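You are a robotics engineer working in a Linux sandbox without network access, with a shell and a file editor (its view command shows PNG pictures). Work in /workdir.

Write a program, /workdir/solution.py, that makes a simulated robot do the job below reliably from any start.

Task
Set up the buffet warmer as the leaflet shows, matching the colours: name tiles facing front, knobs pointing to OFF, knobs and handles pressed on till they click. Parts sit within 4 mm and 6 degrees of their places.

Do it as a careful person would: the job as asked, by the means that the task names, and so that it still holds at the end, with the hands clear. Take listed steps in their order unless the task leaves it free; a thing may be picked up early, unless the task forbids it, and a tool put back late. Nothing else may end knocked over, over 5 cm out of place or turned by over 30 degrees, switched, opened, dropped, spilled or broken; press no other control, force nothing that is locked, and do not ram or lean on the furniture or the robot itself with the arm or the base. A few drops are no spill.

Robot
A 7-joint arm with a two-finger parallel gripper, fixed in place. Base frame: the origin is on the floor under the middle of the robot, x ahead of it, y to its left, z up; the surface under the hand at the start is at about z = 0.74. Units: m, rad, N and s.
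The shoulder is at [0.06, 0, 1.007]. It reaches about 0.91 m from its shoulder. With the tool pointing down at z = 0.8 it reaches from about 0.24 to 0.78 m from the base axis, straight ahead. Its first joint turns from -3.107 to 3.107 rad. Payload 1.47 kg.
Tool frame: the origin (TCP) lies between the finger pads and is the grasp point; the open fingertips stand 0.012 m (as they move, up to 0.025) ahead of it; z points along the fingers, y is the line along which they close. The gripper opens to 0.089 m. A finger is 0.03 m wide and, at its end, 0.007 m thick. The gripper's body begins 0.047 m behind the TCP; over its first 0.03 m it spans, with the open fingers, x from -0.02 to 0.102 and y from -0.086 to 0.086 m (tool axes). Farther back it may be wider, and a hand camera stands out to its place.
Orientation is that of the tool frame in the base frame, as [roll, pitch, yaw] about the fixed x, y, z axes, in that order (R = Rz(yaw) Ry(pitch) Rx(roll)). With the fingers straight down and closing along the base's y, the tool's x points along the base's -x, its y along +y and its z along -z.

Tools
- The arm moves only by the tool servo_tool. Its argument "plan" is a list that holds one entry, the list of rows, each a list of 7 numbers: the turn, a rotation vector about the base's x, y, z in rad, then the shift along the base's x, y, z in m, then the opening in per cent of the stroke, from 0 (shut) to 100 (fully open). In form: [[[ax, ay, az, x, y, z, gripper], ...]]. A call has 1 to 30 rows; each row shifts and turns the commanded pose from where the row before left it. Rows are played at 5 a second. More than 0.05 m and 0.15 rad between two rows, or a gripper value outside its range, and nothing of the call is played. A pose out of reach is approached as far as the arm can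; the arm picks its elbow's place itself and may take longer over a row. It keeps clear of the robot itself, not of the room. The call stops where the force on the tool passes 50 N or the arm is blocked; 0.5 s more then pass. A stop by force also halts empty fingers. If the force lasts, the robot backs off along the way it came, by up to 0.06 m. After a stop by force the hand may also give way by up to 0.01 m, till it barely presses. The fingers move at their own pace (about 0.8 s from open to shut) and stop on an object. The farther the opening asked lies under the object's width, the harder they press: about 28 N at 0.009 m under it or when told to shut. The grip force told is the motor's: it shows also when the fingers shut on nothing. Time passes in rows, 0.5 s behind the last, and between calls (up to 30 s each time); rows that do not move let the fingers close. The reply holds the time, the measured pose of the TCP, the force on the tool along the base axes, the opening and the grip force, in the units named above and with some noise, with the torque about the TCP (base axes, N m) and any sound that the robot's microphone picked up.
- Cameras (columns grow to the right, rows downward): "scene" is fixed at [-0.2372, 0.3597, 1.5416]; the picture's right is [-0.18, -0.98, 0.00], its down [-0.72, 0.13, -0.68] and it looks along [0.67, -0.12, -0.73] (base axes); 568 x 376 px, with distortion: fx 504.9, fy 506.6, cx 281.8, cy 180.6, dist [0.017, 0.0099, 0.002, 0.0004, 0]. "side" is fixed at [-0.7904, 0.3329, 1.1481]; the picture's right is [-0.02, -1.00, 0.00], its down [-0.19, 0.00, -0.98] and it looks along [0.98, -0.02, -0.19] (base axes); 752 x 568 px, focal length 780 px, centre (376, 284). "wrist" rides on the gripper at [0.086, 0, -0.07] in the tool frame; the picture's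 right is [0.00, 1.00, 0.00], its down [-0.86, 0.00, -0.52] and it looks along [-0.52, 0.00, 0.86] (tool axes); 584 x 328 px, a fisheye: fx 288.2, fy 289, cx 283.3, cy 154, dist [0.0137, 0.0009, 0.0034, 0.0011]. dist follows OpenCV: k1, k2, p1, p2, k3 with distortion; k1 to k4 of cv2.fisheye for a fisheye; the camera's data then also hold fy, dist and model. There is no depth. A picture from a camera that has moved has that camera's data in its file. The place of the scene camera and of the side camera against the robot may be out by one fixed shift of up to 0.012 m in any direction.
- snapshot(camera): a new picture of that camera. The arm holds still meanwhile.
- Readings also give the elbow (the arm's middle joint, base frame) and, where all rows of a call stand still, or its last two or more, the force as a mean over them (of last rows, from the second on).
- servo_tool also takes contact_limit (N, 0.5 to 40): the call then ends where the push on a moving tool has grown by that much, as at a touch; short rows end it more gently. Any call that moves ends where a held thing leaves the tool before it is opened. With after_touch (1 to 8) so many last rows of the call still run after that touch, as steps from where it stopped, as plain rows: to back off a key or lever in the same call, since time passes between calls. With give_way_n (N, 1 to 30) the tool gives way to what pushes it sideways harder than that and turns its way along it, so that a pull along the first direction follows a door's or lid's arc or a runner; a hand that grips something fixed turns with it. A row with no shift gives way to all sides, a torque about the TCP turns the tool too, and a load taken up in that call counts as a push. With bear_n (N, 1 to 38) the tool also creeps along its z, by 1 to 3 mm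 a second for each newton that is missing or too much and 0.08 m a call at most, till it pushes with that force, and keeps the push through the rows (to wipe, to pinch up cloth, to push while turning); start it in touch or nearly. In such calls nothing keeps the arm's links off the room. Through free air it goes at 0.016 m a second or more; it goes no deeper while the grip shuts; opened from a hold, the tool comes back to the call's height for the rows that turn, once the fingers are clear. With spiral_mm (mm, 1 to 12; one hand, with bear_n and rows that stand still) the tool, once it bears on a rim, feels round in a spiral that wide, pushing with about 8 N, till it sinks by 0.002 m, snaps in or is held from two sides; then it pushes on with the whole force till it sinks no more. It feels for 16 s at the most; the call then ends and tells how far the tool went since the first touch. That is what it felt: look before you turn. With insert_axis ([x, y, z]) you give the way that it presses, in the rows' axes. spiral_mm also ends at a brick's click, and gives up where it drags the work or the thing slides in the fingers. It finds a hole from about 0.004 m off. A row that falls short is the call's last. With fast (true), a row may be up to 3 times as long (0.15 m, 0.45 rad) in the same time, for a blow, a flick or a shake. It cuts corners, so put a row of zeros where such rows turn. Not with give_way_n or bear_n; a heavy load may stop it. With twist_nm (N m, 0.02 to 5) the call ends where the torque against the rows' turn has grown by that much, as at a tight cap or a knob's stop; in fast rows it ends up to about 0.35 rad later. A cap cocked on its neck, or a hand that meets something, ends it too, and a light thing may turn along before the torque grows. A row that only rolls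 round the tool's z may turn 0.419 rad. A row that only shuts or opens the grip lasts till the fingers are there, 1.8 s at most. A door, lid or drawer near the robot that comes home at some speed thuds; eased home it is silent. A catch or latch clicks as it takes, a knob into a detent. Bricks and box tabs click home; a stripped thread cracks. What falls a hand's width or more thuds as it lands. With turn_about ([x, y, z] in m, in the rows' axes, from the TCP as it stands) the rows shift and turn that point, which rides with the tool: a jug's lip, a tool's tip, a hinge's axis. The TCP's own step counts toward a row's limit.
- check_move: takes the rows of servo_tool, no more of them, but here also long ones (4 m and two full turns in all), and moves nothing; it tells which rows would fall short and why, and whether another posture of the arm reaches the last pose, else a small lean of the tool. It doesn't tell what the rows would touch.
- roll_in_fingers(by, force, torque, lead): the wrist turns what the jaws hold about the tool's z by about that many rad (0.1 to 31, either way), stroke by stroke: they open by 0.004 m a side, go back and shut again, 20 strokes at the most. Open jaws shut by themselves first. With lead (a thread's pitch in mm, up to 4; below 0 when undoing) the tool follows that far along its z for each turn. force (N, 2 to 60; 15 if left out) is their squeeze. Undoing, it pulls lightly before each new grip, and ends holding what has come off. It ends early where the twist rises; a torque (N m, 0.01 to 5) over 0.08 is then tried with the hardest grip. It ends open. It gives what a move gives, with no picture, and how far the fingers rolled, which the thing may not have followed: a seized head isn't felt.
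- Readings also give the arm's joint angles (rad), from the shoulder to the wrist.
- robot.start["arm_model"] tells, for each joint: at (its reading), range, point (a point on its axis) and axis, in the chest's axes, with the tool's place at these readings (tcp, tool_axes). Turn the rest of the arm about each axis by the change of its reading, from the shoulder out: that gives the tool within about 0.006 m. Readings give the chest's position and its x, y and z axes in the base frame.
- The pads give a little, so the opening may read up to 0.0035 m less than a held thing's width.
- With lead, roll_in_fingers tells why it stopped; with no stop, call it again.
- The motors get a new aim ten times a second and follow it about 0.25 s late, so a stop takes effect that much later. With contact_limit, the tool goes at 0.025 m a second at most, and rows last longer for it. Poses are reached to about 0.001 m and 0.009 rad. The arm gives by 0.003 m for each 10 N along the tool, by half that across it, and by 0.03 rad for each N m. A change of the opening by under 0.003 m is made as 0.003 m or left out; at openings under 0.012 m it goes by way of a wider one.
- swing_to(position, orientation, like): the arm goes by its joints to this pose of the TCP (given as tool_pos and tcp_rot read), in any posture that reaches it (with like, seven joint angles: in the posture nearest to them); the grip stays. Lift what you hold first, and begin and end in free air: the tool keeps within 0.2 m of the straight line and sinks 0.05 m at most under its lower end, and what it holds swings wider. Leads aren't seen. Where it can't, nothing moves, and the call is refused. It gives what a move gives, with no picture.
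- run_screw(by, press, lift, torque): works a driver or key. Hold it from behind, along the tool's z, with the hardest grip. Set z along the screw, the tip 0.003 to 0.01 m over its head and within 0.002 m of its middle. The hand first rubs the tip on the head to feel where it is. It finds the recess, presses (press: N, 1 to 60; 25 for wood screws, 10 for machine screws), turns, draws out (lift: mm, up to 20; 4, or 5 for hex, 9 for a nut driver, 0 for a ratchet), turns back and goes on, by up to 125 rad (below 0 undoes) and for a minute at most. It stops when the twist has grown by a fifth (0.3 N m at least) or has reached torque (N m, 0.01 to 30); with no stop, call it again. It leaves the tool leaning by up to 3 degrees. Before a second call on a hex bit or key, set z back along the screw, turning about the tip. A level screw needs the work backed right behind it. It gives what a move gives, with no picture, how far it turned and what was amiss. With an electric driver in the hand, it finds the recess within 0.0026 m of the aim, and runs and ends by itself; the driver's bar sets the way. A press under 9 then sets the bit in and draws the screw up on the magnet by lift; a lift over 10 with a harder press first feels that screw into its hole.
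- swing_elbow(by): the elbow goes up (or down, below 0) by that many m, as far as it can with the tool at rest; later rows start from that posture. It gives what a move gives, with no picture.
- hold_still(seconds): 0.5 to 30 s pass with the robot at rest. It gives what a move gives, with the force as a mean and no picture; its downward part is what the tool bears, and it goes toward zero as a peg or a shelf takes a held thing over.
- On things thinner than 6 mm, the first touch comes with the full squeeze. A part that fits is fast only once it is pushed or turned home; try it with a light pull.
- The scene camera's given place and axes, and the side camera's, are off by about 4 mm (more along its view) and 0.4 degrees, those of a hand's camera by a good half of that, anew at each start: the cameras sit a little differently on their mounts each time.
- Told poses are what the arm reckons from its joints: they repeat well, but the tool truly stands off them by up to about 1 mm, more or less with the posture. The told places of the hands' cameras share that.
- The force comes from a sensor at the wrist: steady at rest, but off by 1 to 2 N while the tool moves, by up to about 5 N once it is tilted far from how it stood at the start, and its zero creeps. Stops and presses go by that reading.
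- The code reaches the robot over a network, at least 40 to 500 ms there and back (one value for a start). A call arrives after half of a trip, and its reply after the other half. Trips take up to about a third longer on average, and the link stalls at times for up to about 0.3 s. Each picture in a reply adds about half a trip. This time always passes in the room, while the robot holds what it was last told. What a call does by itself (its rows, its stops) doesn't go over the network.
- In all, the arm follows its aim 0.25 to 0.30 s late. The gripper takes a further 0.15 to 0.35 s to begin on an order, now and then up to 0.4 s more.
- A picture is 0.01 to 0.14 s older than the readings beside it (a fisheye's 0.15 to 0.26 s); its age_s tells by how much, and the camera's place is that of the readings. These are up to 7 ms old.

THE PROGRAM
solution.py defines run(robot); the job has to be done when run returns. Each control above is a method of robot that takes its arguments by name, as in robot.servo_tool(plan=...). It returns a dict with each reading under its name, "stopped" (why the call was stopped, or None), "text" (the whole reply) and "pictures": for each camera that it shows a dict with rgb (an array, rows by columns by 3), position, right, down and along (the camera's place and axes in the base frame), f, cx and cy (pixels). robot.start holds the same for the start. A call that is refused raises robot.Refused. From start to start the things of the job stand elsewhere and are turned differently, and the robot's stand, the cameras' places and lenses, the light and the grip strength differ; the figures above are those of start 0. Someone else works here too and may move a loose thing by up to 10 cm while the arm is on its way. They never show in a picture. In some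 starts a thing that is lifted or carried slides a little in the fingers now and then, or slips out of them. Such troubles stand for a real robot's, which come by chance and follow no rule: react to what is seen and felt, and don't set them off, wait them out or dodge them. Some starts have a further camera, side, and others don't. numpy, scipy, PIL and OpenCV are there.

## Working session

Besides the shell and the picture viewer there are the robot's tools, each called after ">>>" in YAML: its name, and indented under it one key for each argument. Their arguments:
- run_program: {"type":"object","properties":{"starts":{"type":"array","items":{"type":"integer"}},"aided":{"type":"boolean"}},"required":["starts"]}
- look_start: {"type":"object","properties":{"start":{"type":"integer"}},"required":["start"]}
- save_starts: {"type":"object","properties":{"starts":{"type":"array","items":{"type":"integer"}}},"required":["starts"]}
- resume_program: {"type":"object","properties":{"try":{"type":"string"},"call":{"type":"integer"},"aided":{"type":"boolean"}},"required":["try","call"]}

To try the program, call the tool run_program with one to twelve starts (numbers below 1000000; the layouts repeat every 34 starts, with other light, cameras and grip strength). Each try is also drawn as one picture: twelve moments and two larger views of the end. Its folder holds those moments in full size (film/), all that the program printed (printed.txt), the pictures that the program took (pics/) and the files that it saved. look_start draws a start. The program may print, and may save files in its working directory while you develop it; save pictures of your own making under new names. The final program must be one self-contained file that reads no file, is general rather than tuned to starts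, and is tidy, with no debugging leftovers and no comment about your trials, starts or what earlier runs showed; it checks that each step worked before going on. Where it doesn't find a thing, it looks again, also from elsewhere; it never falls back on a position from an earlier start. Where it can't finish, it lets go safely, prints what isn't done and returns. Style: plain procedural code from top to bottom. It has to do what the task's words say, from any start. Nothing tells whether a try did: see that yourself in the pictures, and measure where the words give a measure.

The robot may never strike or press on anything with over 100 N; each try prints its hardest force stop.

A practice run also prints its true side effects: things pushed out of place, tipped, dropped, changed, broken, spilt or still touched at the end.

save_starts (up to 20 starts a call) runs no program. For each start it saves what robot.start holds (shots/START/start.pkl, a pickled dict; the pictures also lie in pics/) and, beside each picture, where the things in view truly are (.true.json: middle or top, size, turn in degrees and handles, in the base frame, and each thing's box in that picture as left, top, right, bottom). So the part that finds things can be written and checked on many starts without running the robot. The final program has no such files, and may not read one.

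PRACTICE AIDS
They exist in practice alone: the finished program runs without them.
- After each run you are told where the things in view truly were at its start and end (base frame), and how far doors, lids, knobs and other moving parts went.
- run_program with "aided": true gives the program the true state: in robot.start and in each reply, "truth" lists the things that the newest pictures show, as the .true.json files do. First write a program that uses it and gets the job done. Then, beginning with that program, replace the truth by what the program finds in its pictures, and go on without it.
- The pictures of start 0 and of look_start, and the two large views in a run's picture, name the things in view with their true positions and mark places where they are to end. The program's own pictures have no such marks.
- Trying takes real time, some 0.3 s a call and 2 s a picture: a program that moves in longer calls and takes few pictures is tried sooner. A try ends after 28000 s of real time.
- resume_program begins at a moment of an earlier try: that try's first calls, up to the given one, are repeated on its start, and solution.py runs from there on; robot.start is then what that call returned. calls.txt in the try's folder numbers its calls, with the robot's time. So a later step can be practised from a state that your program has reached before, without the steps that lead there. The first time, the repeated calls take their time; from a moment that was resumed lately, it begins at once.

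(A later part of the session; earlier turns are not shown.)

View /workdir/view/b.png

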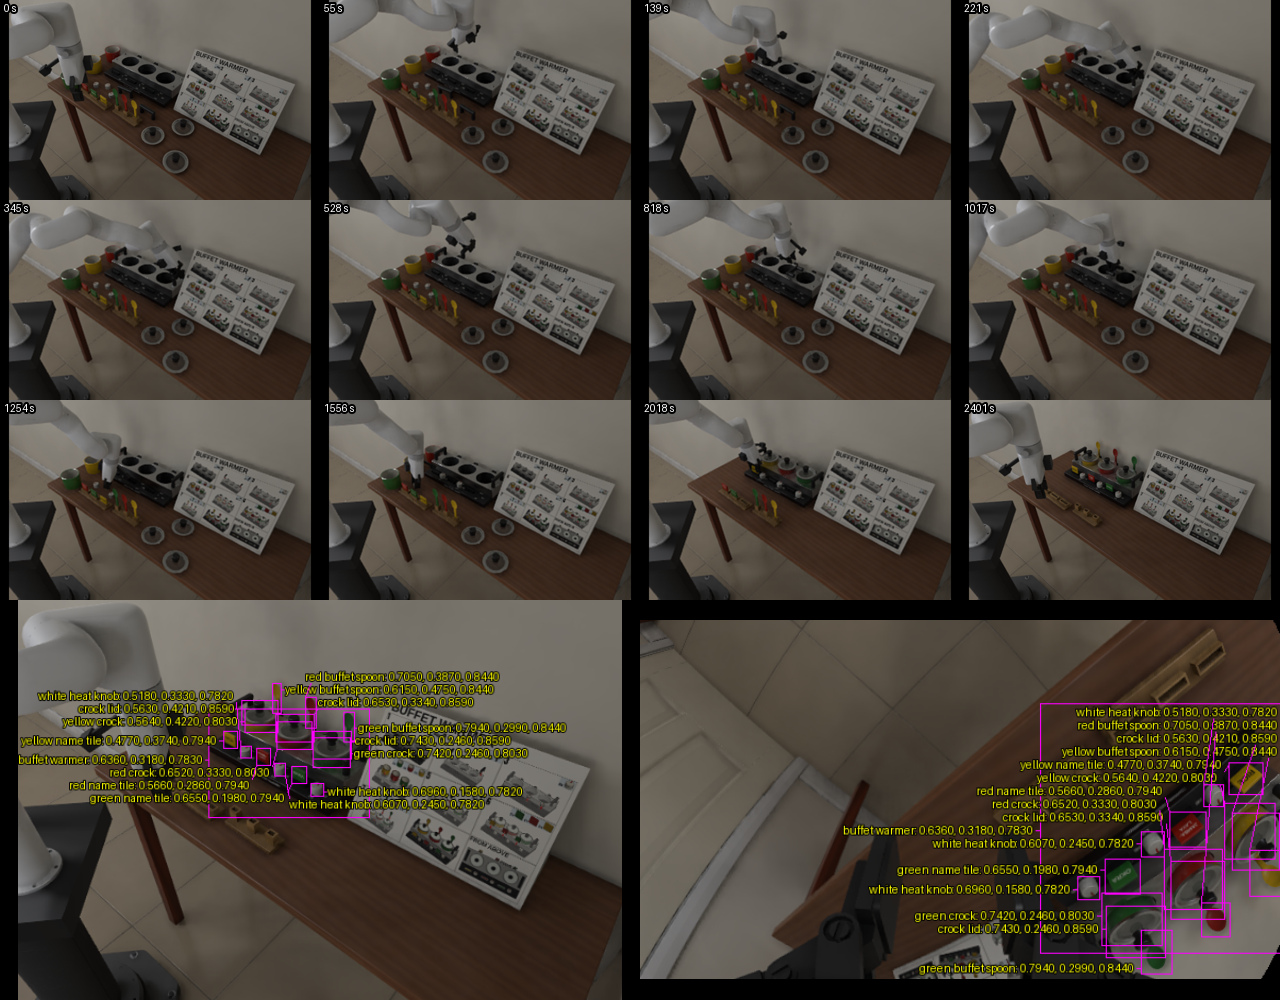

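```bash
cd /workdir && wc -l src/*.py && cat mk && cat src/h_work.py
```

```text
  148 src/a_head.py
  311 src/b_arm.py
  112 src/c_cam.py
  231 src/d_fit.py
  215 src/e_search.py
  171 src/f_survey.py
  187 src/g_plan.py
  434 src/h_work.py
 1809 total
#!/bin/sh
# mk [dev run file]
cd /workdir
if [ -n "$1" ]; then cat src/*.py dev/hooks.py $1 > solution.py; else cat src/*.py > solution.py; fi
cd /tmp && python -c "import sys; sys.path.insert(0,'/workdir'); import solution"


# ---------------------------------------------------------------- taking

def settle(goal):
    """Go to a pose close by, and take out what is left of the way after that."""
    for _ in range(2):
        step, turn = difference(S.tool, goal)
        if np.linalg.norm(step) > 0.0004 or np.linalg.norm(turn) > 0.004:
            arrived(glide(goal, pace=0.015, rest=1))


def shows(part, view):
    """How well a picture bears out both the ends and the sides of a part. A spoon's thin ends hardly show from above."""
    along = unit(part.pose[:3, 0] * [1, 1, 0])
    ends, sides = borne_out(part, view, (along, -along, np.cross(UP, along), np.cross(along, UP))).reshape(2, 2).mean(1)
    return (ends + sides) / 2 if part.kind == "spoon" else min(ends, sides)


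def measure(part, views):
    """Correct the pose of a part at rest by some pictures, the last of which must show it there."""
    shifts = (0, -0.004, 0.004, -0.01, 0.01, -0.016, 0.016) if part.kind == "handle" else (0,)
    starts = [part.pose @ pose((shift, 0, 0)) for shift in shifts]
    best_fit(part, views, starts, (0.004, 0.004, 0, 0, 0, 0.15 * (part.kind in LONG)), (12, 6, 3, 2))
    if shows(part, views[-1]) < 0.15:
        lose(part, "it is not where it was")


def examine(part):
    """Measure a part from close by. Returns the picture."""
    view = look(middle(part), 0.18, lean=0.6 * (part.kind in LONG and part.pose[2, 2] > 0.9), part=part)
    measure(part, [view])
    if part.kind == "knob" and part.pose[2, 2] > 0.5 and not read_pointer(part, [view]):
        part.fallen = True
        lose(part, "its pointer does not show")
    return view


def withdraw():
    """Open the fingers a little and draw them back."""
    if S.held is not None:
        S.held.pose, S.held = S.tool @ S.in_hand, None
    set_gap(max(S.gap, S.grip.width + PLAY_TO_LET_GO))
    arrived(glide(S.tool @ BACK_OFF, pace=0.015, rest=1))


def is_rack(kind, where):
    return any(np.linalg.norm(rack.pose[:3, 3] - where[:3, 3]) < 0.005 for rack in parts_of(kind + " rack", None))


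def take(plan, view):
    """Grip a part that was examined in a picture, and lift it. Returns False, with the hand open, if it is fast."""
    part, start, S.grip = plan.part, plan.stations[0], plan.grip
    hold, planned = np.linalg.inv(part.pose) @ start.tool, part.pose
    set_gap(S.grip.width + PLAY_TO_TAKE)
    travel(start.tool @ BACK_OFF, start.back)
    measure(part, [view, snapshot()])
    if np.linalg.norm(difference(planned, part.pose)[0]) > 0.005:
        raise Failed("it has moved")
    settle(part.pose @ hold @ pose((0, 0, -0.045)))
    if not glide(part.pose @ hold, contact_limit=6)["stopped"]:
        settle(part.pose @ hold)
    if np.linalg.norm(difference(S.tool, part.pose @ hold)[0]) < 0.003:
        set_gap(0)
    if S.opening > 0 or abs(S.gap - S.grip.width) > 0.004:
        withdraw()
        lose(part, "the fingers did not get hold of it")
    S.held, S.taken_from, S.gripped_gap = part, part.pose, S.gap
    S.in_hand = S.as_gripped = np.linalg.inv(S.grip.tool)
    if part.racked and not is_rack(part.kind, part.pose):
        S.things.append(new_thing(part.kind + " rack", part.pose))
    part.racked = False
    stages = (shifted(S.tool, 0.005 * UP), 0.001), (shifted(S.tool, LIFTS[part.kind] * UP), 0.005)
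    stopped = any(glide(goal, pace, contact_limit=9)["stopped"] for goal, pace in stages)
    check_grip()
    if stopped:
        withdraw()
    return not stopped


# ---------------------------------------------------------------- setting down

# For each part: how far under the rim of its seat it sits, its play there, and the turn that its lead-in allows.
FITS = {"handle": (0.0105, 0.0015, 0.02), "knob": (0.0113, 0.0013, 0), "crock": (0.051, 0.003, 0),
        "lid": (0.0055, 0.0025, 0), "tile": (0.0113, 0.002, 0.05), "spoon": (0.035, 0.002, 0.13)}
GIVE = 0.00015  # how far the arm gives sideways for each newton
# Where to feel for a seat, in steps of the play: at its middle, on its rim, then all around.
TAPS = [(0, 0), (0, 2.6)] + [(radius * np.cos(angle), radius * np.sin(angle))
                             for radius, count in ((1, 6), (1.9, 12), (2.8, 16))
                             for angle in np.arange(count) * 2 * np.pi / count]
NUDGES = [(0, 0, 0), (0, 0, 1), (0, 0, -1), (0.5, 0, 0), (-0.5, 0, 0), (0, 0.5, 0), (0, -0.5, 0)]


def measure_in_hand(view):
    """Find out how the held part lies between the fingers now: it may have slid down, or turned."""
    part, slides, supports = S.held, np.arange(-0.002, 0.028, 0.001), []
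    ahead = 0.75 if part.kind == "tile" else 0.5  # the fingers' edges pass for the back edge of a tile
    for slide in slides:
        part.pose = shifted(S.tool @ S.as_gripped, -slide * UP)
        support = borne_out(part, view, (S.tool[:3, 2], -S.tool[:3, 2])) @ (ahead, 1 - ahead)
        supports.append(support - 2 * abs(slide) - 0.05 * (abs(slide) > 0.0015))
    part.pose = shifted(S.tool @ S.as_gripped, -max(slides[np.argmax(supports)], 0) * UP)
    along = np.cross(S.tool[:3, 1], UP)
    pads = frame(carry(S.tool, np.array([0, 0, fingertip(S.gap) - 0.01])), np.cross(along, S.tool[:3, 1]), along)
    fit(part, [view], (0.001, 0, 0.001, S.grip.loose, 0.02, 0), (4, 3, 2), pads)
    S.in_hand = np.linalg.inv(S.tool) @ part.pose


def carry_over(targets):
    """Carry the held part to above one of some poses and measure it there. Returns that pose and the picture."""
    lift = LIFTS[S.held.kind] + HOVER
    hold = SimpleNamespace(tool=np.linalg.inv(S.as_gripped), width=S.grip.width, cost=0)
    plan = plan_stops(S.held, [hold], [(targets, PLAY_TO_LET_GO, lift)])
    if plan is None:
        raise Failed("the hand has no room at its place")
    travel(shifted(plan.stations[0].tool, lift * UP), plan.stations[0].above)
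    view = snapshot()
    measure_in_hand(view)
    return plan.stations[0].part, view


def touch_down(tool):
    """Bring the tool over a pose and lower it gently till the held part rests on something."""
    settle(shifted(tool, (S.tool[2, 3] - tool[2, 3]) * UP))
    height = np.inf
    while S.tool[2, 3] < height - 0.0007:
        height = S.tool[2, 3]
        glide(shifted(S.tool, (tool[2, 3] - 0.03 - height) * UP), pace=0.001, contact_limit=2.5)
    check_grip()


def tries_at(goal):
    """The tool poses that bring the held part to a pose. Narrowed jaws tell of a twist, but not which way it goes."""
    twist = np.arccos(min(S.gap / S.gripped_gap, 1)) * (S.held.kind == "spoon")
    return [goal @ spin(turn) @ np.linalg.inv(S.in_hand) for turn in ((twist, -twist, 0) if twist > 0.14 else (0,))]


def lower_into(seat):
    """Lower the held part into a seat, feeling around for it where it lands on the rim, and finely in its lead-in.

    A part that has slid in the fingers touches early. So it counts as in only when it is well under the least
    height that the rim can have, or under a height at which it has touched before.
    A lid's seat is too shallow to be felt, and wide enough to be hit at once.
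    """
    depth, slack, turn = FITS[S.held.kind]
    level, across = (seat @ np.linalg.inv(S.as_gripped))[2, 3], frame((0, 0, 0), UP, np.cross(S.tool[:3, 1], UP))
    room, hand = obstacles(), hand_points(S.grip.width)
    taps, pending, touches, rim, deepest = list(TAPS), [], [], depth, np.inf
    while len(touches) < 60 and (pending or taps):
        pending = pending or tries_at(shifted(seat, carry(across, slack * np.array([*taps.pop(0), 0]))))
        tool = pending.pop(0)
        way = follow(S.joints, shifted(tool, depth * UP))
        if touches and (way is None or clearance(way[-1], room, hand) < 0.001):
            continue
        touch_down(tool)
        height = S.tool[2, 3] - level
        if height < rim - depth / 2 or S.held.kind == "lid":
            return
        rim = max(rim, height)
        touches.append((height, S.tool @ S.in_hand))
        lowest, spot = min(touches, key=lambda touch: touch[0])
        if lowest < min(rim - 0.001, deepest - 0.0005):
            deepest, spot[2, 3] = lowest, seat[2, 3]
            pending = [spot @ pose((slack * x, slack * y, 0), turn * twist * UP) @ np.linalg.inv(S.in_hand)
                       for x, y, twist in NUDGES if turn or not twist]
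        clear = rim if len(touches) > 1 else max(rim, min(height, 0.026) + depth)
        arrived(glide(shifted(S.tool, (clear + 0.004 - height) * UP), rest=1))
    raise Failed("it does not go into its seat")


def press(forces):
    """Press down ever harder till there is a click or the fingers slide, easing off any sideways push."""
    start, zero, ease = S.tool[2, 3], S.force, np.zeros(6)
    for force in forces:
        play([ease / 2] * 2 + [np.zeros(6)] * 4, bear_n=force, insert_axis=[0, 0, -1])
        if S.clicked or S.tool[2, 3] < start - 0.005:
            break
        ease[3:5] = GIVE * (S.force - zero)[:2]
    if force > 5:
        play([np.zeros(6)] * 4, bear_n=2, insert_axis=[0, 0, -1])


def press_on_top(part):
    """Press a part home with the shut fingers."""
    set_gap(0)
    start, top = S.tool, part.pose[:3, 3] + 2 * (middle(part) - part.pose[:3, 3])
    edge = carry(S.tool, np.r_[np.clip(-10 * S.tool[2, :2], -1, 1) * (0.015, 0.007), fingertip(0)])
    settle(shifted(start, top - edge + 0.02 * UP))
    glide(shifted(start, top - edge - 0.005 * UP), pace=0.002, contact_limit=3)
    press((10, 16, 22, 28, 36))
    arrived(glide(shifted(S.tool, 0.02 * UP)))
    arrived(glide(start, rest=1))


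def as_seen(seat, view):
    """Where a seat on the warmer is by a picture from close by, as far as that picture can be trusted."""
    known = S.warmer.pose
    support = fit(S.warmer, [view], (0.0015, 0.0015, 0.0005, 0, 0, 0.003), (6, 3, 2))
    seen = between(known, S.warmer.pose, ramp(support, 0.5, 0.75))
    S.warmer.pose = between(known, seen, 0.3)
    return seen @ np.linalg.inv(known) @ seat


def is_at(part, seat):
    """Whether a part is in a seat, straight and all the way down."""
    if part.kind in LONG:
        straight = np.linalg.norm(difference(seat, part.pose)[1]) < np.radians(5)
    else:
        straight = seat[:3, 2] @ part.pose[:3, 2] > np.cos(np.radians(2.5))
    return straight and np.linalg.norm(middle(part) - middle(new_thing(part.kind, seat))) < 0.0034


def check_seat(part, seat, views):
    """Make sure that a part sits right in a seat: by some pictures or, in doubt, by a look from all sides."""
    leans = [(0, 0, 0)] + [lean * way for lean in (-0.11, 0.11, -0.24, 0.24) for way in (X, Y) if part.kind in LONG]
    support = best_fit(part, views, [seat @ pose(turn=lean) for lean in leans],
                       (0.002, 0.002, 0.002, 0.04, 0.04, 0.06 * (part.kind in LONG)), (8, 4, 2), seat)
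    part.fallen |= support < 0.33 or not is_at(part, seat)
    if part.fallen and not locate(part, seat):
        lose(part, "it is not in its place")
    if not is_at(part, seat):
        raise Failed("it does not sit right")
    part.fallen = False


def turn_to_off(knob, seat):
    """Read the pointer of the knob that was just let go of, and turn the knob on its shaft till it points to OFF."""
    view = snapshot()
    for _ in range(4):
        knob.pose = seat
        fit(knob, [view], (0.002, 0.002, 0, 0, 0, 0), (6, 3, 2))
        wanted = knob.pose
        if not read_pointer(knob, [view]):
            view = look(middle(knob), 0.18, part=knob)
            continue
        if np.linalg.norm(difference(wanted, knob.pose)[1]) < np.radians(2.5):
            return
        plan = plan_stops(knob, GRIPS["knob"], [([knob.pose], PLAY_TO_LET_GO, 0), ([wanted], PLAY_TO_LET_GO, 0)])
        if plan is None:
            break
        S.grip = plan.grip
        travel(plan.stations[0].tool @ BACK_OFF, plan.stations[0].back)
        if not glide(plan.stations[0].tool, contact_limit=6)["stopped"]:
            set_gap(0)
            turn = difference(knob.pose, wanted)[1]
            count = int(np.linalg.norm(turn) / 0.02) + 1
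            play([np.r_[turn / count, 0, 0, 0]] * count + [np.zeros(6)] * 2,
                 turn_about=(middle(knob) - S.tool[:3, 3]).tolist())
        withdraw()
        view = snapshot()
    raise Failed("it does not point to OFF")


def put(place):
    """Set the held part into its place on the warmer and check that it sits there."""
    part = S.held
    seat = as_seen(*carry_over(same_poses(part.kind, S.warmer.pose @ place)))
    S.clicked = False
    lower_into(seat)
    press((8, 13, 17, 21, 25) if part.kind in CLICKING else (5,))
    withdraw()
    part.pose = seat
    if part.kind in CLICKING and not S.clicked:
        press_on_top(part)
        if not S.clicked:
            raise Failed("it does not click")
    if part.kind not in CLICKING:
        check_seat(part, seat, [look(middle(part), 0.2, 0.7, part=part) if part.kind == "spoon" else snapshot()])


def set_down(spots):
    """Set the held part down in one of some poses: in a rack or on a level surface."""
    part, (spot, _) = S.held, carry_over(spots)
    if is_rack(part.kind, spot):
        lower_into(spot)
    else:
        touch_down(spot @ np.linalg.inv(S.in_hand))
    withdraw()
    part.pose = spot
    part.fallen |= spot[2, 2] < 0.99
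    if part.fallen and not locate(part):
        lose(part, "it is not where it was set down")


def put_back():
    set_down(same_poses(S.held.kind, S.taken_from))


def put_down_here():
    S.held.fallen = True
    glide(shifted(S.tool, (TABLE_HEIGHT - S.tool[2, 3]) * UP), pace=0.005, contact_limit=4)
    withdraw()


def let_go():
    """Put down what the hand holds: back where it was taken or, failing that, on whatever is under it."""
    for put_down in (put_back, put_down_here):
        try:
            if S.held is not None:
                put_down()
        except (Failed, S.robot.Refused) as why:
            print(f"putting down: {why}")


def turn_over(part, view, targets):
    """Take a part that no grip can bring to its targets, and set it down in a better pose."""
    plan = plan_stopover(part, targets)
    if plan is None:
        part.fallen = True
        lose(part, "no grip reaches both it and its place")
    try:
        if not take(plan, view):
            raise Failed("it does not come free")
        set_down([plan.stations[1].part])
    except Failed:
        let_go()
        raise


# ---------------------------------------------------------------- the job

SEATS = {"knob": (30, -95, 32), "crock": (0, 0, 25), "lid": (0, 0, 95.5), "tile": (-27, -95, 32), "spoon": (0, 74, 40)}


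def steps(order):
    """The kind, colour and place (in the warmer's frame) of each part, in the leaflet's order."""
    jobs = [("handle", None, pose((x, 0, 0.076), (0, 0, np.pi / 2))) for x in (-0.2, 0.2)]
    for kind, seat in SEATS.items():
        jobs += [(kind, colour if kind in ("crock", "tile", "spoon") else None, pose(np.add(seat, (x, 0, 0)) / 1000))
                 for x, colour in zip(WELLS, order)]
    return jobs


def loose_parts(kind, colour):
    return [part for part in parts_of(kind, colour) if part.place is None]


def is_near(part, target):
    return np.linalg.norm(part.pose[:3, 3] - target[:3, 3]) < 0.02


def effort(part, targets):
    """A part that is at the targets comes first, then one that is in the way or on its side, then the easiest to bring."""
    if is_near(part, targets[0]):
        return -2
    plan = plan_direct(part, targets)
    if (part.fallen or part.pose[2, 2] < 0.5) and (plan or plan_stopover(part, targets)):
        return -1
    return plan.cost if plan else np.inf


def fetch(kind, colour, place):
    """Pick up a part for a place, and return it. One that proves to be in that place already stays where it is."""
    seat = S.warmer.pose @ place
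    targets, loose = same_poses(kind, seat), loose_parts(kind, colour)
    part = min(loose, key=lambda part: effort(part, targets)) if len(loose) > 1 else loose[0]
    if kind not in CLICKING and is_at(part, seat):
        return part
    for _ in range(5):
        view = examine(part)
        plan, there = plan_direct(part, targets), is_near(part, seat)
        if plan is None:
            turn_over(part, view, targets)
        elif take(plan, view) or (there and kind in CLICKING):
            return part
        else:
            raise Failed("it does not come free")
    raise Failed("it cannot be turned upright")


def do_step(kind, colour, place):
    """Bring a part to its place, starting over after a mishap."""
    carried = 0
    for _ in range(7):
        try:
            if carried and S.lost is None:
                check_warmer()
            if S.held is not None and carried > 1:
                S.grip.cost += 1
                let_go()
            if S.lost is not None:
                search(S.lost)
            if not loose_parts(kind, colour):
                search(new_thing(kind, S.table_top.pose, colour))
            part, carried = (S.held, carried + 1) if S.held else (fetch(kind, colour, place), 1)
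            if S.held is not None:
                put(place)
            if kind == "knob":
                turn_to_off(part, S.warmer.pose @ place)
            part.place = place
            return
        except Failed as why:
            print(f"{name(kind, colour)}: {why}")
    raise Failed(f"{name(kind, colour)} cannot be put in its place")


def filled(place):
    return any(part.place is place for part in S.things)


def inspect():
    """Look over the lids, tiles and spoons on the warmer; those that do not sit right count as loose again."""
    from_front = [((x, -0.09, 0.07), 0.21, 0.9, np.pi) for x in (-0.11, 0.06)]
    from_above = [((x, 0.02, 0.08), 0.27, 0.2, 0) for x in (0.1, -0.1)]
    views = [look(carry(S.warmer.pose, np.array(spot)), *how, way=S.warmer.pose[:3, 1])
             for spot, *how in from_front + from_above]
    for part in [part for part in S.things if part.place is not None and part.kind in ("lid", "tile", "spoon")]:
        try:
            check_seat(part, S.warmer.pose @ part.place, views)
        except Failed as why:
            print(f"{name(part.kind, part.colour)}: {why}")
            part.place = None


def run(robot):
    jobs, views = steps(COLOURS), begin(robot)
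    home = S.tool, S.joints
    try:
        learn_parts(learn_scene(views))
        jobs[:2] = sorted(jobs[:2], key=lambda job: np.linalg.norm((S.warmer.pose @ job[2])[:2, 3]))  # the nearer end first
        for _ in range(3):
            for kind, colour, place in jobs:
                if not filled(place):
                    do_step(kind, colour, place)
            inspect()
            if all(filled(place) for _, _, place in jobs):
                break
    except (Failed, robot.Refused) as why:
        print(f"stopped: {why}")
        let_go()
    with suppress(Failed, robot.Refused):
        travel(*home)
    missing = [name(kind, colour) for kind, colour, place in jobs if not filled(place)]
    print("not done: " + ", ".join(missing) if missing else "the warmer is set up")
```

```bash
cd /workdir && cat src/b_arm.py
```

```text
# ---------------------------------------------------------------- kinematics

def load_arm(start):
    model, chest = start["arm_model"], np.array(start["chest position"])
    axes = np.array(model["tool_axes"])
    S.arm = SimpleNamespace(at=np.array(model["at"]), axes=unit(np.array(model["axis"])),
                            points=np.array(model["point"]) + chest,
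                            tool=frame(model["tcp"] + chest, axes[2], axes[0]),
                            low=np.array(model["range"])[:, 0] + 0.08, high=np.array(model["range"])[:, 1] - 0.08)
    S.arm.low[3] = 0.62  # the arm is at full stretch a little below this elbow angle
    S.arm.low[4], S.arm.high[4] = -2.0, 2.0  # a flipped wrist sweeps widely when it turns back
    S.shoulder = S.arm.points[0]
    S.arm.twists = np.zeros((7, 4, 4))
    S.arm.twists[:, :3, :3] = np.cross(np.eye(3), S.arm.axes[:, None])
    S.arm.twists[:, :3, 3] = np.cross(S.arm.points, S.arm.axes)


def forward(q):
    """Tool poses, joint points and joint axes for rows of joint angles."""
    angles, twists = (q - S.arm.at)[..., None, None], S.arm.twists
    links = np.eye(4) + np.sin(angles) * twists + (1 - np.cos(angles)) * (twists @ twists)
    for k in range(1, 7):
        links[:, k] = links[:, k - 1] @ links[:, k]
    points = (links[..., :3, :3] @ S.arm.points[..., None])[..., 0] + links[..., :3, 3]
    return links[:, 6] @ S.arm.tool, points, (links[..., :3, :3] @ S.arm.axes[..., None])[..., 0]


def inverse(goals, q, relax=0):
    """Joint angles for the goal poses, found from q on, and whether they reach them.

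    For the first `relax` rounds the posture also drifts to one with the elbow up and the wrist unrolled.
    """
    q, free = np.array(q, float), np.ones((len(q), 7), bool)
    low, high = np.minimum(S.arm.low, q if relax == 0 else np.inf), np.maximum(S.arm.high, q if relax == 0 else -np.inf)
    for k in range(relax + 14):
        T, points, axes = forward(q)
        R = goals[:, :3, :3] @ T[:, :3, :3].transpose(0, 2, 1)
        sine = R[:, (2, 0, 1), (1, 2, 0)] - R[:, (1, 2, 0), (2, 0, 1)] + 1e-9
        angle = np.arctan2(np.linalg.norm(sine, axis=1), np.trace(R, axis1=1, axis2=2) - 1)
        error = np.hstack([goals[:, :3, 3] - T[:, :3, 3], 0.3 * angle[:, None] * unit(sine)])
        if k >= relax and abs(error).max() < 2e-5:
            break
        J = np.concatenate([np.cross(axes, T[:, None, :3, 3] - points), 0.3 * axes], 2) * free[..., None]
        drift = -q * [0, 0, 0.3, 0, 0.1, 0, 0] * (k < relax)
        drift[:, 6] -= np.sign(q[:, 6]) * np.maximum(abs(q[:, 6]) - 2.4, 0) * (k < relax)
        missing = error - np.einsum("nij,ni->nj", J, drift)
        damped = J.transpose(0, 2, 1) @ J + (1e-3 if k < relax / 2 else 2e-5) * np.eye(6)
        step = drift + (J @ np.linalg.solve(damped, missing[..., None]))[..., 0]
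        q += step / np.maximum(abs(step).max(1, keepdims=True) / 0.35, 1)
        free = (low <= q) & (q <= high) | (relax > 0)  # a joint at its end leaves the next round to the others
        q = np.clip(q, low, high)
    return q, np.linalg.norm(error, axis=1) < 0.0005


def strain(q):
    """How awkward postures are: elbow aside or stretched or folded, wrist rolled, joints near their ends."""
    near_end = np.maximum(0.35 - np.minimum(q - S.arm.low, S.arm.high - q), 0).sum(-1)
    return (0.5 * q[..., 2] ** 2 + 0.4 * q[..., 4] ** 2 + 0.08 * q[..., 6] ** 2 + 4 * near_end
            + 3 * np.maximum(0.25 - q[..., 5], 0) + 4 * np.maximum(-0.7 - q[..., 1], 0)
            + 4 * np.maximum(q[..., 3] - 2.7, 0))


def postures(goals):
    """The easiest posture for each goal pose, and its strain (infinite where the pose is out of reach)."""
    goals = np.array(goals)
    offset = goals[:, :3, 3] - 0.2 * goals[:, :3, 2] - S.shoulder
    bearing = np.arctan2(offset[:, 1], offset[:, 0])
    roll = (bearing - np.arctan2(goals[:, 1, 1], goals[:, 0, 1]) + np.pi / 2) % (2 * np.pi) - np.pi
    seeds = []
    for bend, aside in ((1.0, 0), (-0.7, 0), (1.0, -0.6), (1.0, 0.6)):
        seed = np.tile([0, 0.2, aside, 1.9, 0, bend, 0], (len(goals), 1))
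        seed[:, 0], seed[:, 6] = bearing - aside, roll if aside == 0 else np.where(abs(roll) > 2.4, 4 * aside, roll)
        seeds.append(seed)
    q, reached = inverse(np.tile(goals, (len(seeds), 1, 1)), np.vstack(seeds), relax=30)
    cost = np.where(reached, strain(q), np.inf).reshape(len(seeds), -1)
    best, each = cost.argmin(0), np.arange(len(goals))
    return q.reshape(len(seeds), -1, 7)[best, each], cost[best, each]


def follow(q, goal):
    """The postures along the straight way from posture q to a goal pose, or None if the arm cannot follow it."""
    start = forward(q[None])[0][0]
    step, turn = difference(start, goal)
    count = int(max(np.linalg.norm(step) / 0.025, np.linalg.norm(turn) / 0.2)) + 1
    way = [q]
    for k in range(1, count + 1):
        after, reached = inverse(between(start, goal, k / count)[None], way[-1][None])
        if not reached[0] or abs(after[0] - way[-1]).max() > 0.6:
            return None
        way.append(after[0])
    return np.array(way)


# ---------------------------------------------------------------- clearance

def box_points(centre, half, spacing):
    """Points all over the faces of a box."""
    axes = [np.linspace(-h, h, int(np.ceil(2 * h / spacing)) + 1) for h in half]
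    grid = np.stack(np.meshgrid(*axes), -1).reshape(-1, 3)
    return grid[(abs(grid) >= np.array(half) - 1e-9).any(1)] + centre


def fingertip(gap):
    """How far the fingertips stand ahead of the TCP at an opening."""
    return np.sqrt(0.055 ** 2 - (gap / 2 - 0.009) ** 2) - 0.030


def finger_boxes(gap):
    """(centre, half sizes) of the pads, finger backs, finger joints and knuckles in the tool frame."""
    tip, boxes = fingertip(gap), []
    span = np.interp(gap, (0, 0.027, 0.049, STROKE), (0.052, 0.064, 0.072, 0.086))
    back = np.interp(gap, (0, 0.027, 0.049, STROKE), (0.042, 0.048, 0.056, 0.072))
    for side in (-1, 1):
        joint = np.array([0, side * (gap / 2 + 0.011), tip - 0.05])
        knuckle = np.array([0, side * (span - 0.008), -back])
        boxes += [((0, side * (gap / 2 + 0.0035), tip - 0.02), (0.0155, 0.0035, 0.02)),
                  ((0, side * (gap / 2 + 0.0105), tip - 0.025), (0.009, 0.0035, 0.015)),
                  (joint, (0.0155, 0.0075, 0.009)), ((joint + knuckle) / 2, (0.009, 0.011, 0.009)),
                  (knuckle, (0.009, 0.008, 0.008))]
    return boxes


@lru_cache(maxsize=64)
def hand_points(gap):
    """Points over the hand in the tool frame, and the room that each should have around it."""
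    body = [((0.007, 0, -0.064), (0.027, 0.052, 0.018)), ((0, 0, -0.13), (0.036, 0.052, 0.048)),
            ((-0.043, 0, -0.099), (0.013, 0.026, 0.019)), ((0.091, 0, -0.083), (0.017, 0.014, 0.017))]
    fingers = np.vstack([box_points(centre, half, 0.011) for centre, half in finger_boxes(gap)])
    body = np.vstack([box_points(centre, half, 0.015) for centre, half in body])
    return np.vstack([fingers, body]), np.r_[np.zeros(len(fingers)), np.full(len(body), 0.002)]


def part_points(kind):
    """Points over a part, in its own frame."""
    clouds = []
    for form, centre, half in SHAPES[kind]:
        points = box_points((0, 0, 0), half, 12)
        if form == "disc":
            points[:, :2] /= np.maximum(np.hypot(points[:, :1], points[:, 1:2]) / half[0], 1)
        clouds.append((points + centre) / 1000)
    return np.vstack(clouds)


def core_points(kind):
    return np.array([centre for _, centre, _ in SHAPES[kind]]) / 1000


def middle(part):
    points = carry(part.pose, part_points(part.kind))
    return (points.min(0) + points.max(0)) / 2


def solids(bodies):
    """Arrays that describe the solids of some bodies, each given as (pose, shapes)."""
    rows = [(where @ pose(np.array(centre) / 1000), np.array(half) / 1000, form == "disc", form == "bowl")
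            for where, shapes in bodies for form, centre, half in shapes]
    poses, halves, discs, bowls = (np.array(column) for column in zip(*rows))
    return SimpleNamespace(poses=poses, halves=halves, discs=discs, bowls=bowls)


def obstacles(*but):
    things = [thing for thing in S.things if not any(thing is other for other in (S.held, *but))]
    room = solids([(thing.pose, shapes_of(thing)) for thing in things])
    room.exact = np.array([thing.kind in ("table", "warmer") for thing in things for _ in shapes_of(thing)])
    return room


def distances(points, room, among=slice(None)):
    """Signed distances from points (columns) to solids (rows)."""
    poses, halves, discs, bowls = room.poses[among], room.halves[among], room.discs[among], room.bowls[among]
    local = (points[None] - poses[:, None, :3, 3]) @ poses[:, :3, :3]
    out = abs(local) - halves[:, None]
    out[discs, :, 0] = np.hypot(local[discs, :, 0], local[discs, :, 1]) - halves[discs, :1]
    squeezed = local[bowls, :, 2] * halves[bowls, :1] / halves[bowls, 2:]
    out[bowls, :, 0] = np.hypot(local[bowls, :, 0], squeezed) - halves[bowls, :1]
    out[discs, :, 1] = out[bowls, :, 2] = -1
    return np.linalg.norm(np.maximum(out, 0), axis=2) + np.minimum(out.max(2), 0)


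def clearance(way, room, hand, trust=1):
    """The least room that hand and forearm have in the postures of a way, up to 0.05.

    The room to the table and the warmer, whose places are well known, counts `trust` times.
    """
    least = 0.05
    for T, joints in zip(*forward(np.atleast_2d(way))[:2]):
        wrist, elbow = joints[4], joints[3]
        arm = [*carry(T, np.array([(0, 0, -0.2), (0, 0, -0.25)])), *(wrist + k * (elbow - wrist) / 4 for k in range(4))]
        for points, pad in ((carry(T, hand[0]), hand[1]), (np.array(arm), [0.045, 0.045, 0.06, 0.065, 0.07, 0.07])):
            centre = (points.max(0) + points.min(0)) / 2
            near = distances(centre[None], room)[:, 0] < np.linalg.norm(points - centre, axis=1).max() + 0.08
            if near.any():
                gaps = (distances(points, room, near) - pad).min(1)
                least = min(least, (gaps * np.where(room.exact[near], trust, 1)).min())
    return least


def hand_and_load():
    points, pad = hand_points(S.gap)
    if S.held is None:
        return points, pad
    load = carry(S.in_hand, part_points(S.held.kind))
    return np.vstack([points, load]), np.r_[pad, np.zeros(len(load))]


# ---------------------------------------------------------------- moving

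def note(reply):
    """Keep the readings of a reply."""
    S.tool = pose(reply["tool_pos"], Rotation.from_euler("xyz", reply["tcp_rot"]).as_rotvec())
    S.joints, S.gap, S.force = np.array(reply["joint angles"]), reply["finger_gap"], np.array(reply["force"])
    S.clicked = S.clicked or "snap" in reply["text"]
    return reply


def play(rows, **options):
    """Play rows of (turn, shift) with the opening last asked for."""
    rows = [[float(value) for value in (*row, S.opening)] for row in rows]
    return note(S.robot.servo_tool(plan=[rows], **options))


def glide(goal, pace=0.03, rest=0, **options):
    """Move the tool straight to a pose, at most `pace` metres a row. Returns the last reply."""
    step, turn = difference(S.tool, goal)
    count = int(max(np.linalg.norm(step) / pace, np.linalg.norm(turn) / 0.12)) + 1
    rows = [np.r_[turn, step] / count] * count + [np.zeros(6)] * rest
    for first in range(0, len(rows), 30):
        reply = play(rows[first:first + 30], **options)
        if reply["stopped"]:
            break
    return reply


def set_gap(gap):
    S.opening = 100 * min(gap / STROKE, 1)
    return play([np.zeros(6)] * 2)


def swing(q):
    """Go to a posture by the joints, in stages so short that the robot keeps to that way. Returns False if it refuses."""
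    stages = np.linspace(S.joints, q, int(abs((q - S.joints) / [1.1, 1.1, 1.1, 1.1, 1.1, 1.1, 2.2]).max()) + 2)[1:]
    for stage, T in zip(stages, forward(stages)[0]):
        try:
            reply = S.robot.swing_to(position=T[:3, 3].tolist(), like=stage.tolist(),
                                     orientation=Rotation.from_matrix(T[:3, :3]).as_euler("xyz").tolist())
        except S.robot.Refused:
            return False
        arrived(note(reply))
    return True


def clear_swing(a, b, room, hand):
    return clearance(np.linspace(a, b, int(abs(a - b).max() / 0.08) + 2), room, hand) > 0.028


def lifted(T, q, level, slants, room, hand):
    """A free pose above T at a level, drawn in toward the shoulder if need be, and the posture there, coming from q."""
    rise, least = max(level - T[2, 3], 0), min(clearance(q, room, hand) - 0.002, 0.008)
    inward = unit((S.shoulder - T[:3, 3]) * [1, 1, 0])
    for slant in slants:
        high = shifted(T, rise * (UP + slant * inward))
        way = follow(q, high)
        if way is not None and clearance(way[-1], room, hand) > 0.03 and clearance(way, room, hand) > least:
            return high, way[-1]
    return None, None


def travel(goal, q):
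    """Go to a pose and posture by a way that is clear of everything: straight, or else up, across and down."""
    room, hand = obstacles(), hand_and_load()
    at_ends = min(clearance(S.joints, room, hand), clearance(q, room, hand), 0.02)
    way = follow(S.joints, goal)
    if way is not None and abs(way[-1] - q).max() < 0.35 and clearance(way, room, hand) > at_ends - 0.003:
        return arrived(glide(goal, rest=1))
    levels = TABLE_HEIGHT + np.array([0.12, 0.16, 0.20, 0.24, 0.28, 0.33, 0.38, 0.45])
    for slants, level in product(((0, 0.3, 0.7), (0.7, 0.3, 0, -0.3)), levels):
        (start, up), (_, down) = (lifted(*end, level, slants, room, hand) for end in ((S.tool, S.joints), (goal, q)))
        if up is None or down is None or not clear_swing(up, down, room, hand):
            continue
        if start[2, 3] > S.tool[2, 3] + 0.003:
            arrived(glide(start))
        if clear_swing(S.joints, down, room, hand) and swing(down):
            return arrived(glide(goal, rest=1))
    raise NoWay("there is no clear way for the arm")


def lose(part, why):
    """Forget a part that is not where it should be, and give up the step; the search for it begins where it last was.

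    A rack may have been moved as a whole, so what else is known of it is forgotten too.
    """
    with_it = ((part.kind, True), (part.kind + " rack", False)) if part.racked else ()
    S.things = [thing for thing in S.things if thing is not part and (thing.kind, thing.racked) not in with_it]
    S.held, S.lost = None, part
    raise Failed(why)


def check_grip():
    if S.held is not None:
        S.held.pose = S.tool @ S.in_hand
        S.held.fallen |= S.gap < S.grip.width / 2  # it has turned in the fingers, or left them
        if S.gap < 0.002:
            lose(S.held, "it is not in the fingers")


def arrived(reply):
    check_grip()
    if reply["stopped"]:
        raise Failed("the arm was stopped on its way: " + reply["stopped"])
```

```bash
cd /workdir && cat src/g_plan.py
```

```text
# ---------------------------------------------------------------- choosing a grip

def grip(point, closing, tilts, depth, width, lean=0, cost=0, loose=0):
    """Ways to hold a part: aiming at a point of it, closing along some headings, with the hand tilted by some angles.

    The fingers' lowest corner is `depth` past the point, and the pads are `lean` off the upright. In mm and degrees.
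    `loose` is how far the part may roll between the pads.
    """
    aim = pose(np.array(point) / 1000, np.radians(closing[0]) * UP) @ pose(turn=(0, np.radians(lean), 0))
    poses = [aim @ spin(np.radians(way - closing[0] - 90)) @ pose(turn=(0, np.pi + tilt, 0))
             @ pose((0, 0, (depth - 15.5 * abs(np.sin(tilt))) / np.cos(tilt) / 1000 - fingertip(width / 1000)))
             for way in closing for tilt in np.radians(tilts)]
    return [SimpleNamespace(tool=tool, width=width / 1000, cost=cost + 2 * (1 + tool[2, 2]), loose=np.radians(loose))
            for tool in poses]


def pinch(point, closing, width, reach):
    """Ways to hold a part from all sides, closing along some directions in it.

    The fingertips go `reach` past the point: so far across the part, and so far along it. In mm.
    """
    holds = []
    for axis in np.array(closing, float):
        along = UP if abs(axis[2]) < 0.5 else np.array([1.0, 0, 0])
        plane = np.column_stack([np.cross(along, axis), along])
        for angle, hand in np.ndindex(36, 2):
            way = np.round([np.sin(angle * np.pi / 18), np.cos(angle * np.pi / 18)], 9)
            tip = (point + plane @ (np.sign(way) * (reach - 15.5 * abs(way[::-1])))) / 1000
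            at_tip = frame(tip, plane @ way, np.cross(axis, plane @ way) * (1 - 2 * hand))
            tool = at_tip @ pose((0, 0, -fingertip(width / 1000)))
            holds.append(SimpleNamespace(tool=tool, width=width / 1000, cost=0, loose=0))
    return holds


AROUND = range(0, 360, 15)
GRIPS = {
    "handle": [hold for x in (0, -15, 15)
               for hold in grip((x, 0, 40), (90, 270), range(-50, 51, 10), 19.5, 17.5, cost=abs(x) / 10)]
              + grip((0, 0, 40), (90, 270), range(-30, 31, 15), 19.5, 23.3, lean=30, cost=2, loose=3)
              + grip((0, 0, 40), (90, 270), range(-30, 31, 10), 13, 24, lean=50, cost=2, loose=3),
    "knob": grip((0, 0, 23), AROUND, range(-30, 31, 10), 19, 30) + grip((0, 0, 23), AROUND, (-15, 0, 15), 16, 30, cost=1),
    "crock": grip((43.6, 0, 70), (0, 180), range(-45, 46, 15), 15, 7, lean=4),
    "lid": grip((0, 0, 45), (0,), range(-50, 51, 10), 23, 29),
    "tile": [hold for x in (0, -10, 10) for depth in (15, 8)
             for hold in grip((x, 0, 37), (90, 270), range(-40, 41, 10), depth, 6, cost=abs(x) / 25 + (15 - depth) / 8)]
            + grip((0, 0, 42), (0, 180), range(-50, 51, 10), 21, 44, cost=2),
    "spoon": grip((0, 0, 104), (0, 180), range(-60, 61, 10), 22, 34),
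}
# Further grips, for a part that does not stand upright.
X, Y, Z = np.eye(3)
PINCHES = {"handle": pinch((0, 0, 40), [Z], 16, (6.5, 15.5)) + pinch((0, 0, 40), [Y], 17.5, (15.5, 6.5)),
           "knob": pinch((0, 0, 10), [X], 30, (13.5, 8.5)),
           "tile": pinch((0, 0, 22), [X, Z], 44, (2, 14)) + pinch((0, 0, 22), [Y], 6, (6, 6)),
           "spoon": pinch((0, 0, 62), [X], 12, (2.3, 12)) + pinch((0, 0, 104), [X], 34, (2.5, 22))
                    + pinch((0, 0, 62), [Y], 6, (5, 12)),
           "crock": [], "lid": []}
# Tilts in degrees: those at which a part lies or settles on its side, and those from which it settles on its foot.
LYING = {"handle": (90,), "knob": (90, 110), "crock": (), "lid": (), "tile": (90, -90), "spoon": (90, -90)}
UPRIGHT = {"handle": (), "knob": (0, 30), "crock": (0, 25), "lid": (0, 25), "tile": (0,), "spoon": ()}
# The turns that leave a part the same, and how far it is lifted to come free of its seat.
SAME = {"handle": (0, 180), "knob": (0,), "crock": AROUND, "lid": AROUND, "tile": (0,), "spoon": (0,)}
LIFTS = {"handle": 0.022, "knob": 0.024, "crock": 0.062, "lid": 0.026, "tile": 0.026, "spoon": 0.05}
BACK_OFF = pose((0, 0, -0.07))
PLAY_TO_TAKE, PLAY_TO_LET_GO, HOVER = 0.012, 0.0055, 0.015


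def same_poses(kind, where):
    """The poses in which a part looks the same. A knob's pointer counts only while it is on top."""
    return [where @ spin(turn) for turn in np.radians(AROUND if kind == "knob" and where[2, 2] < 0.5 else SAME[kind])]


def station(place, hold, q, lift, room, hand):
    """Poses of part and tool, with the postures back along the fingers and above; None if a way to them is not clear."""
    goal = place @ hold.tool
    ways = follow(q, goal @ BACK_OFF), follow(q, shifted(goal, lift * UP))
    if any(way is None or clearance(way, room, hand, trust=2.5) < 0.001 for way in ways):
        return None
    return SimpleNamespace(part=place, tool=goal, back=ways[0][-1], above=ways[1][-1])


def plan_stops(part, grips, stops):
    """The grip that serves best at all stops, and a station for each; None if there is no such grip.

    A stop is a choice of poses for the part, the play that the fingers need, and a height that must be free above.
    The cost comes from the arm's strain and from the room around the hand.
    """
    grips = [hold for hold in grips if all(any(T[2] @ hold.tool[:, 2] < -0.4 for T in places) for places, _, _ in stops)]
    if not grips:
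        return None
    room, weighed = obstacles(part), set()
    goals = [np.array([[T @ hold.tool for T in places] for hold in grips]) for places, _, _ in stops]
    q, costs = [np.zeros((*each.shape[:2], 7)) for each in goals], [np.full(each.shape[:2], np.inf) for each in goals]
    for n, each in enumerate(goals):
        from_above = each[..., 2, 2] < -0.4
        q[n][from_above], costs[n][from_above] = postures(each[from_above])
    while True:
        total = sum(each.min(1) for each in costs) + [hold.cost for hold in grips]
        best = total.argmin()
        if not np.isfinite(total[best]):
            return None
        picks = [(n, best, each[best].argmin()) for n, each in enumerate(costs)]
        hands = [hand_points(grips[best].width + slack) for _, slack, _ in stops]
        if not weighed.issuperset(picks):
            for n, _, k in set(picks) - weighed:
                free = clearance(q[n][best, k], room, hands[n], trust=2.5)
                costs[n][best, k] += 4 * ramp(free, 0.016, 0) ** 2 if free > 0.001 else np.inf
            weighed.update(picks)
            continue
        stations = [station(stops[n][0][k], grips[best], q[n][best, k], stops[n][2], room, hands[n]) for n, _, k in picks]
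        if all(stations):
            return SimpleNamespace(part=part, grip=grips[best], stations=stations, cost=total[best])
        for n, _, k in picks:
            costs[n][best, k] += 0 if stations[n] else np.inf


def plan_move(part, grips, targets, start=None):
    """How best to take a part where it is (or at another start) and to set it down at one of the targets, or None."""
    starts, lift = same_poses(part.kind, part.pose if start is None else start), LIFTS[part.kind]
    return plan_stops(part, grips, [(starts, PLAY_TO_TAKE, lift), (targets, PLAY_TO_LET_GO, lift + HOVER)])


def plan_direct(part, targets, start=None):
    """How to bring a part to the targets in one move, or None. What is pressed on needs one of its usual grips."""
    plan = plan_move(part, GRIPS[part.kind], targets, start)
    return plan if plan or part.kind in CLICKING else plan_move(part, PINCHES[part.kind], targets, start)


def free_spots(part):
    """The three places on the table that have the most room around them and are in easy reach."""
    spots = carry(S.table_top.pose, box_points((0, -0.01, 0), (0.53, 0.14, 0), 0.02))
    merit = (np.minimum(distances(spots, obstacles(part, S.table_top)).min(0), 0.12)
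             - 0.2 * abs(np.linalg.norm(spots[:, :2], axis=1) - 0.5))
    for _ in range(3):
        spot = spots[merit.argmax()]
        merit[np.linalg.norm(spots - spot, axis=1) < 0.1] = -1
        yield spot


def placings(part, spot, turns):
    """Poses in which a part, turned in one of some ways and then about the upright, touches the table at a spot."""
    poses = []
    for turned, angle in product(turns, np.radians(range(0, 360, 45))):
        points = carry(turned, part_points(part.kind))
        foot = np.r_[(points.min(0) + points.max(0))[:2] / 2, points[:, 2].min()]
        poses.append(pose(spot, angle * UP) @ shifted(turned, -foot))
    return poses


def tilted(angles):
    return [pose(turn=angle * X) for angle in np.radians(angles)]


def ready_poses(part, spot, targets):
    """Poses from which a part can go to the targets: upright at a spot, in a rack, or with its bar over a well.

    Over a well a finger gets under the bar of a lying handle, for a slanting grip in which it can be turned upright.
    """
    poses = placings(part, spot, tilted(UPRIGHT[part.kind]))
    poses += [rack.pose @ spin(turn) for rack in parts_of(part.kind + " rack", None) for turn in (0, np.pi)]
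    if part.kind == "handle":
        poses += [S.warmer.pose @ pose((x, 0, 0.076), np.radians(turn) * UP) @ pose((0, 0.055, 0)) @ ON_SIDE
                  for x, turn in ((0, 270), (-0.125, 270), (0, 90), (0.125, 90))]
    return [where for where in poses if part.kind not in LONG or plan_move(part, GRIPS[part.kind], targets, where)]


def plan_stopover(part, targets):
    """A move that brings a part nearer to a pose from which it can go to the targets, or None.

    If it cannot go to a ready pose, it is laid down so that it can next, or else moved into the open as it lies.
    """
    lying_knob = part.kind == "knob" and part.pose[2, 2] < 0.5
    grips, choices = PINCHES[part.kind] + ([] if lying_knob else GRIPS[part.kind]), []
    for spot in free_spots(part):
        choices.append((spot, ready_poses(part, spot, targets)))
        if plan := plan_move(part, grips, choices[-1][1]):
            return plan
    for spot, ready in choices:
        halfway = placings(part, spot, [T for T in tilted(LYING[part.kind]) if T[2, :3] @ part.pose[2, :3] > -0.5])
        while plan := plan_move(part, grips, halfway):
            laid = plan.stations[1].part
            if part.kind == "knob" or plan_direct(part, targets, laid) or plan_move(part, grips, ready, laid):
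                return plan
            halfway = [where for where in halfway if where is not laid]
    spots = [spot for spot, _ in choices if np.linalg.norm((spot - middle(part))[:2]) > 0.04]
    return plan_move(part, grips, placings(part, spots[0], [part.pose]))
```

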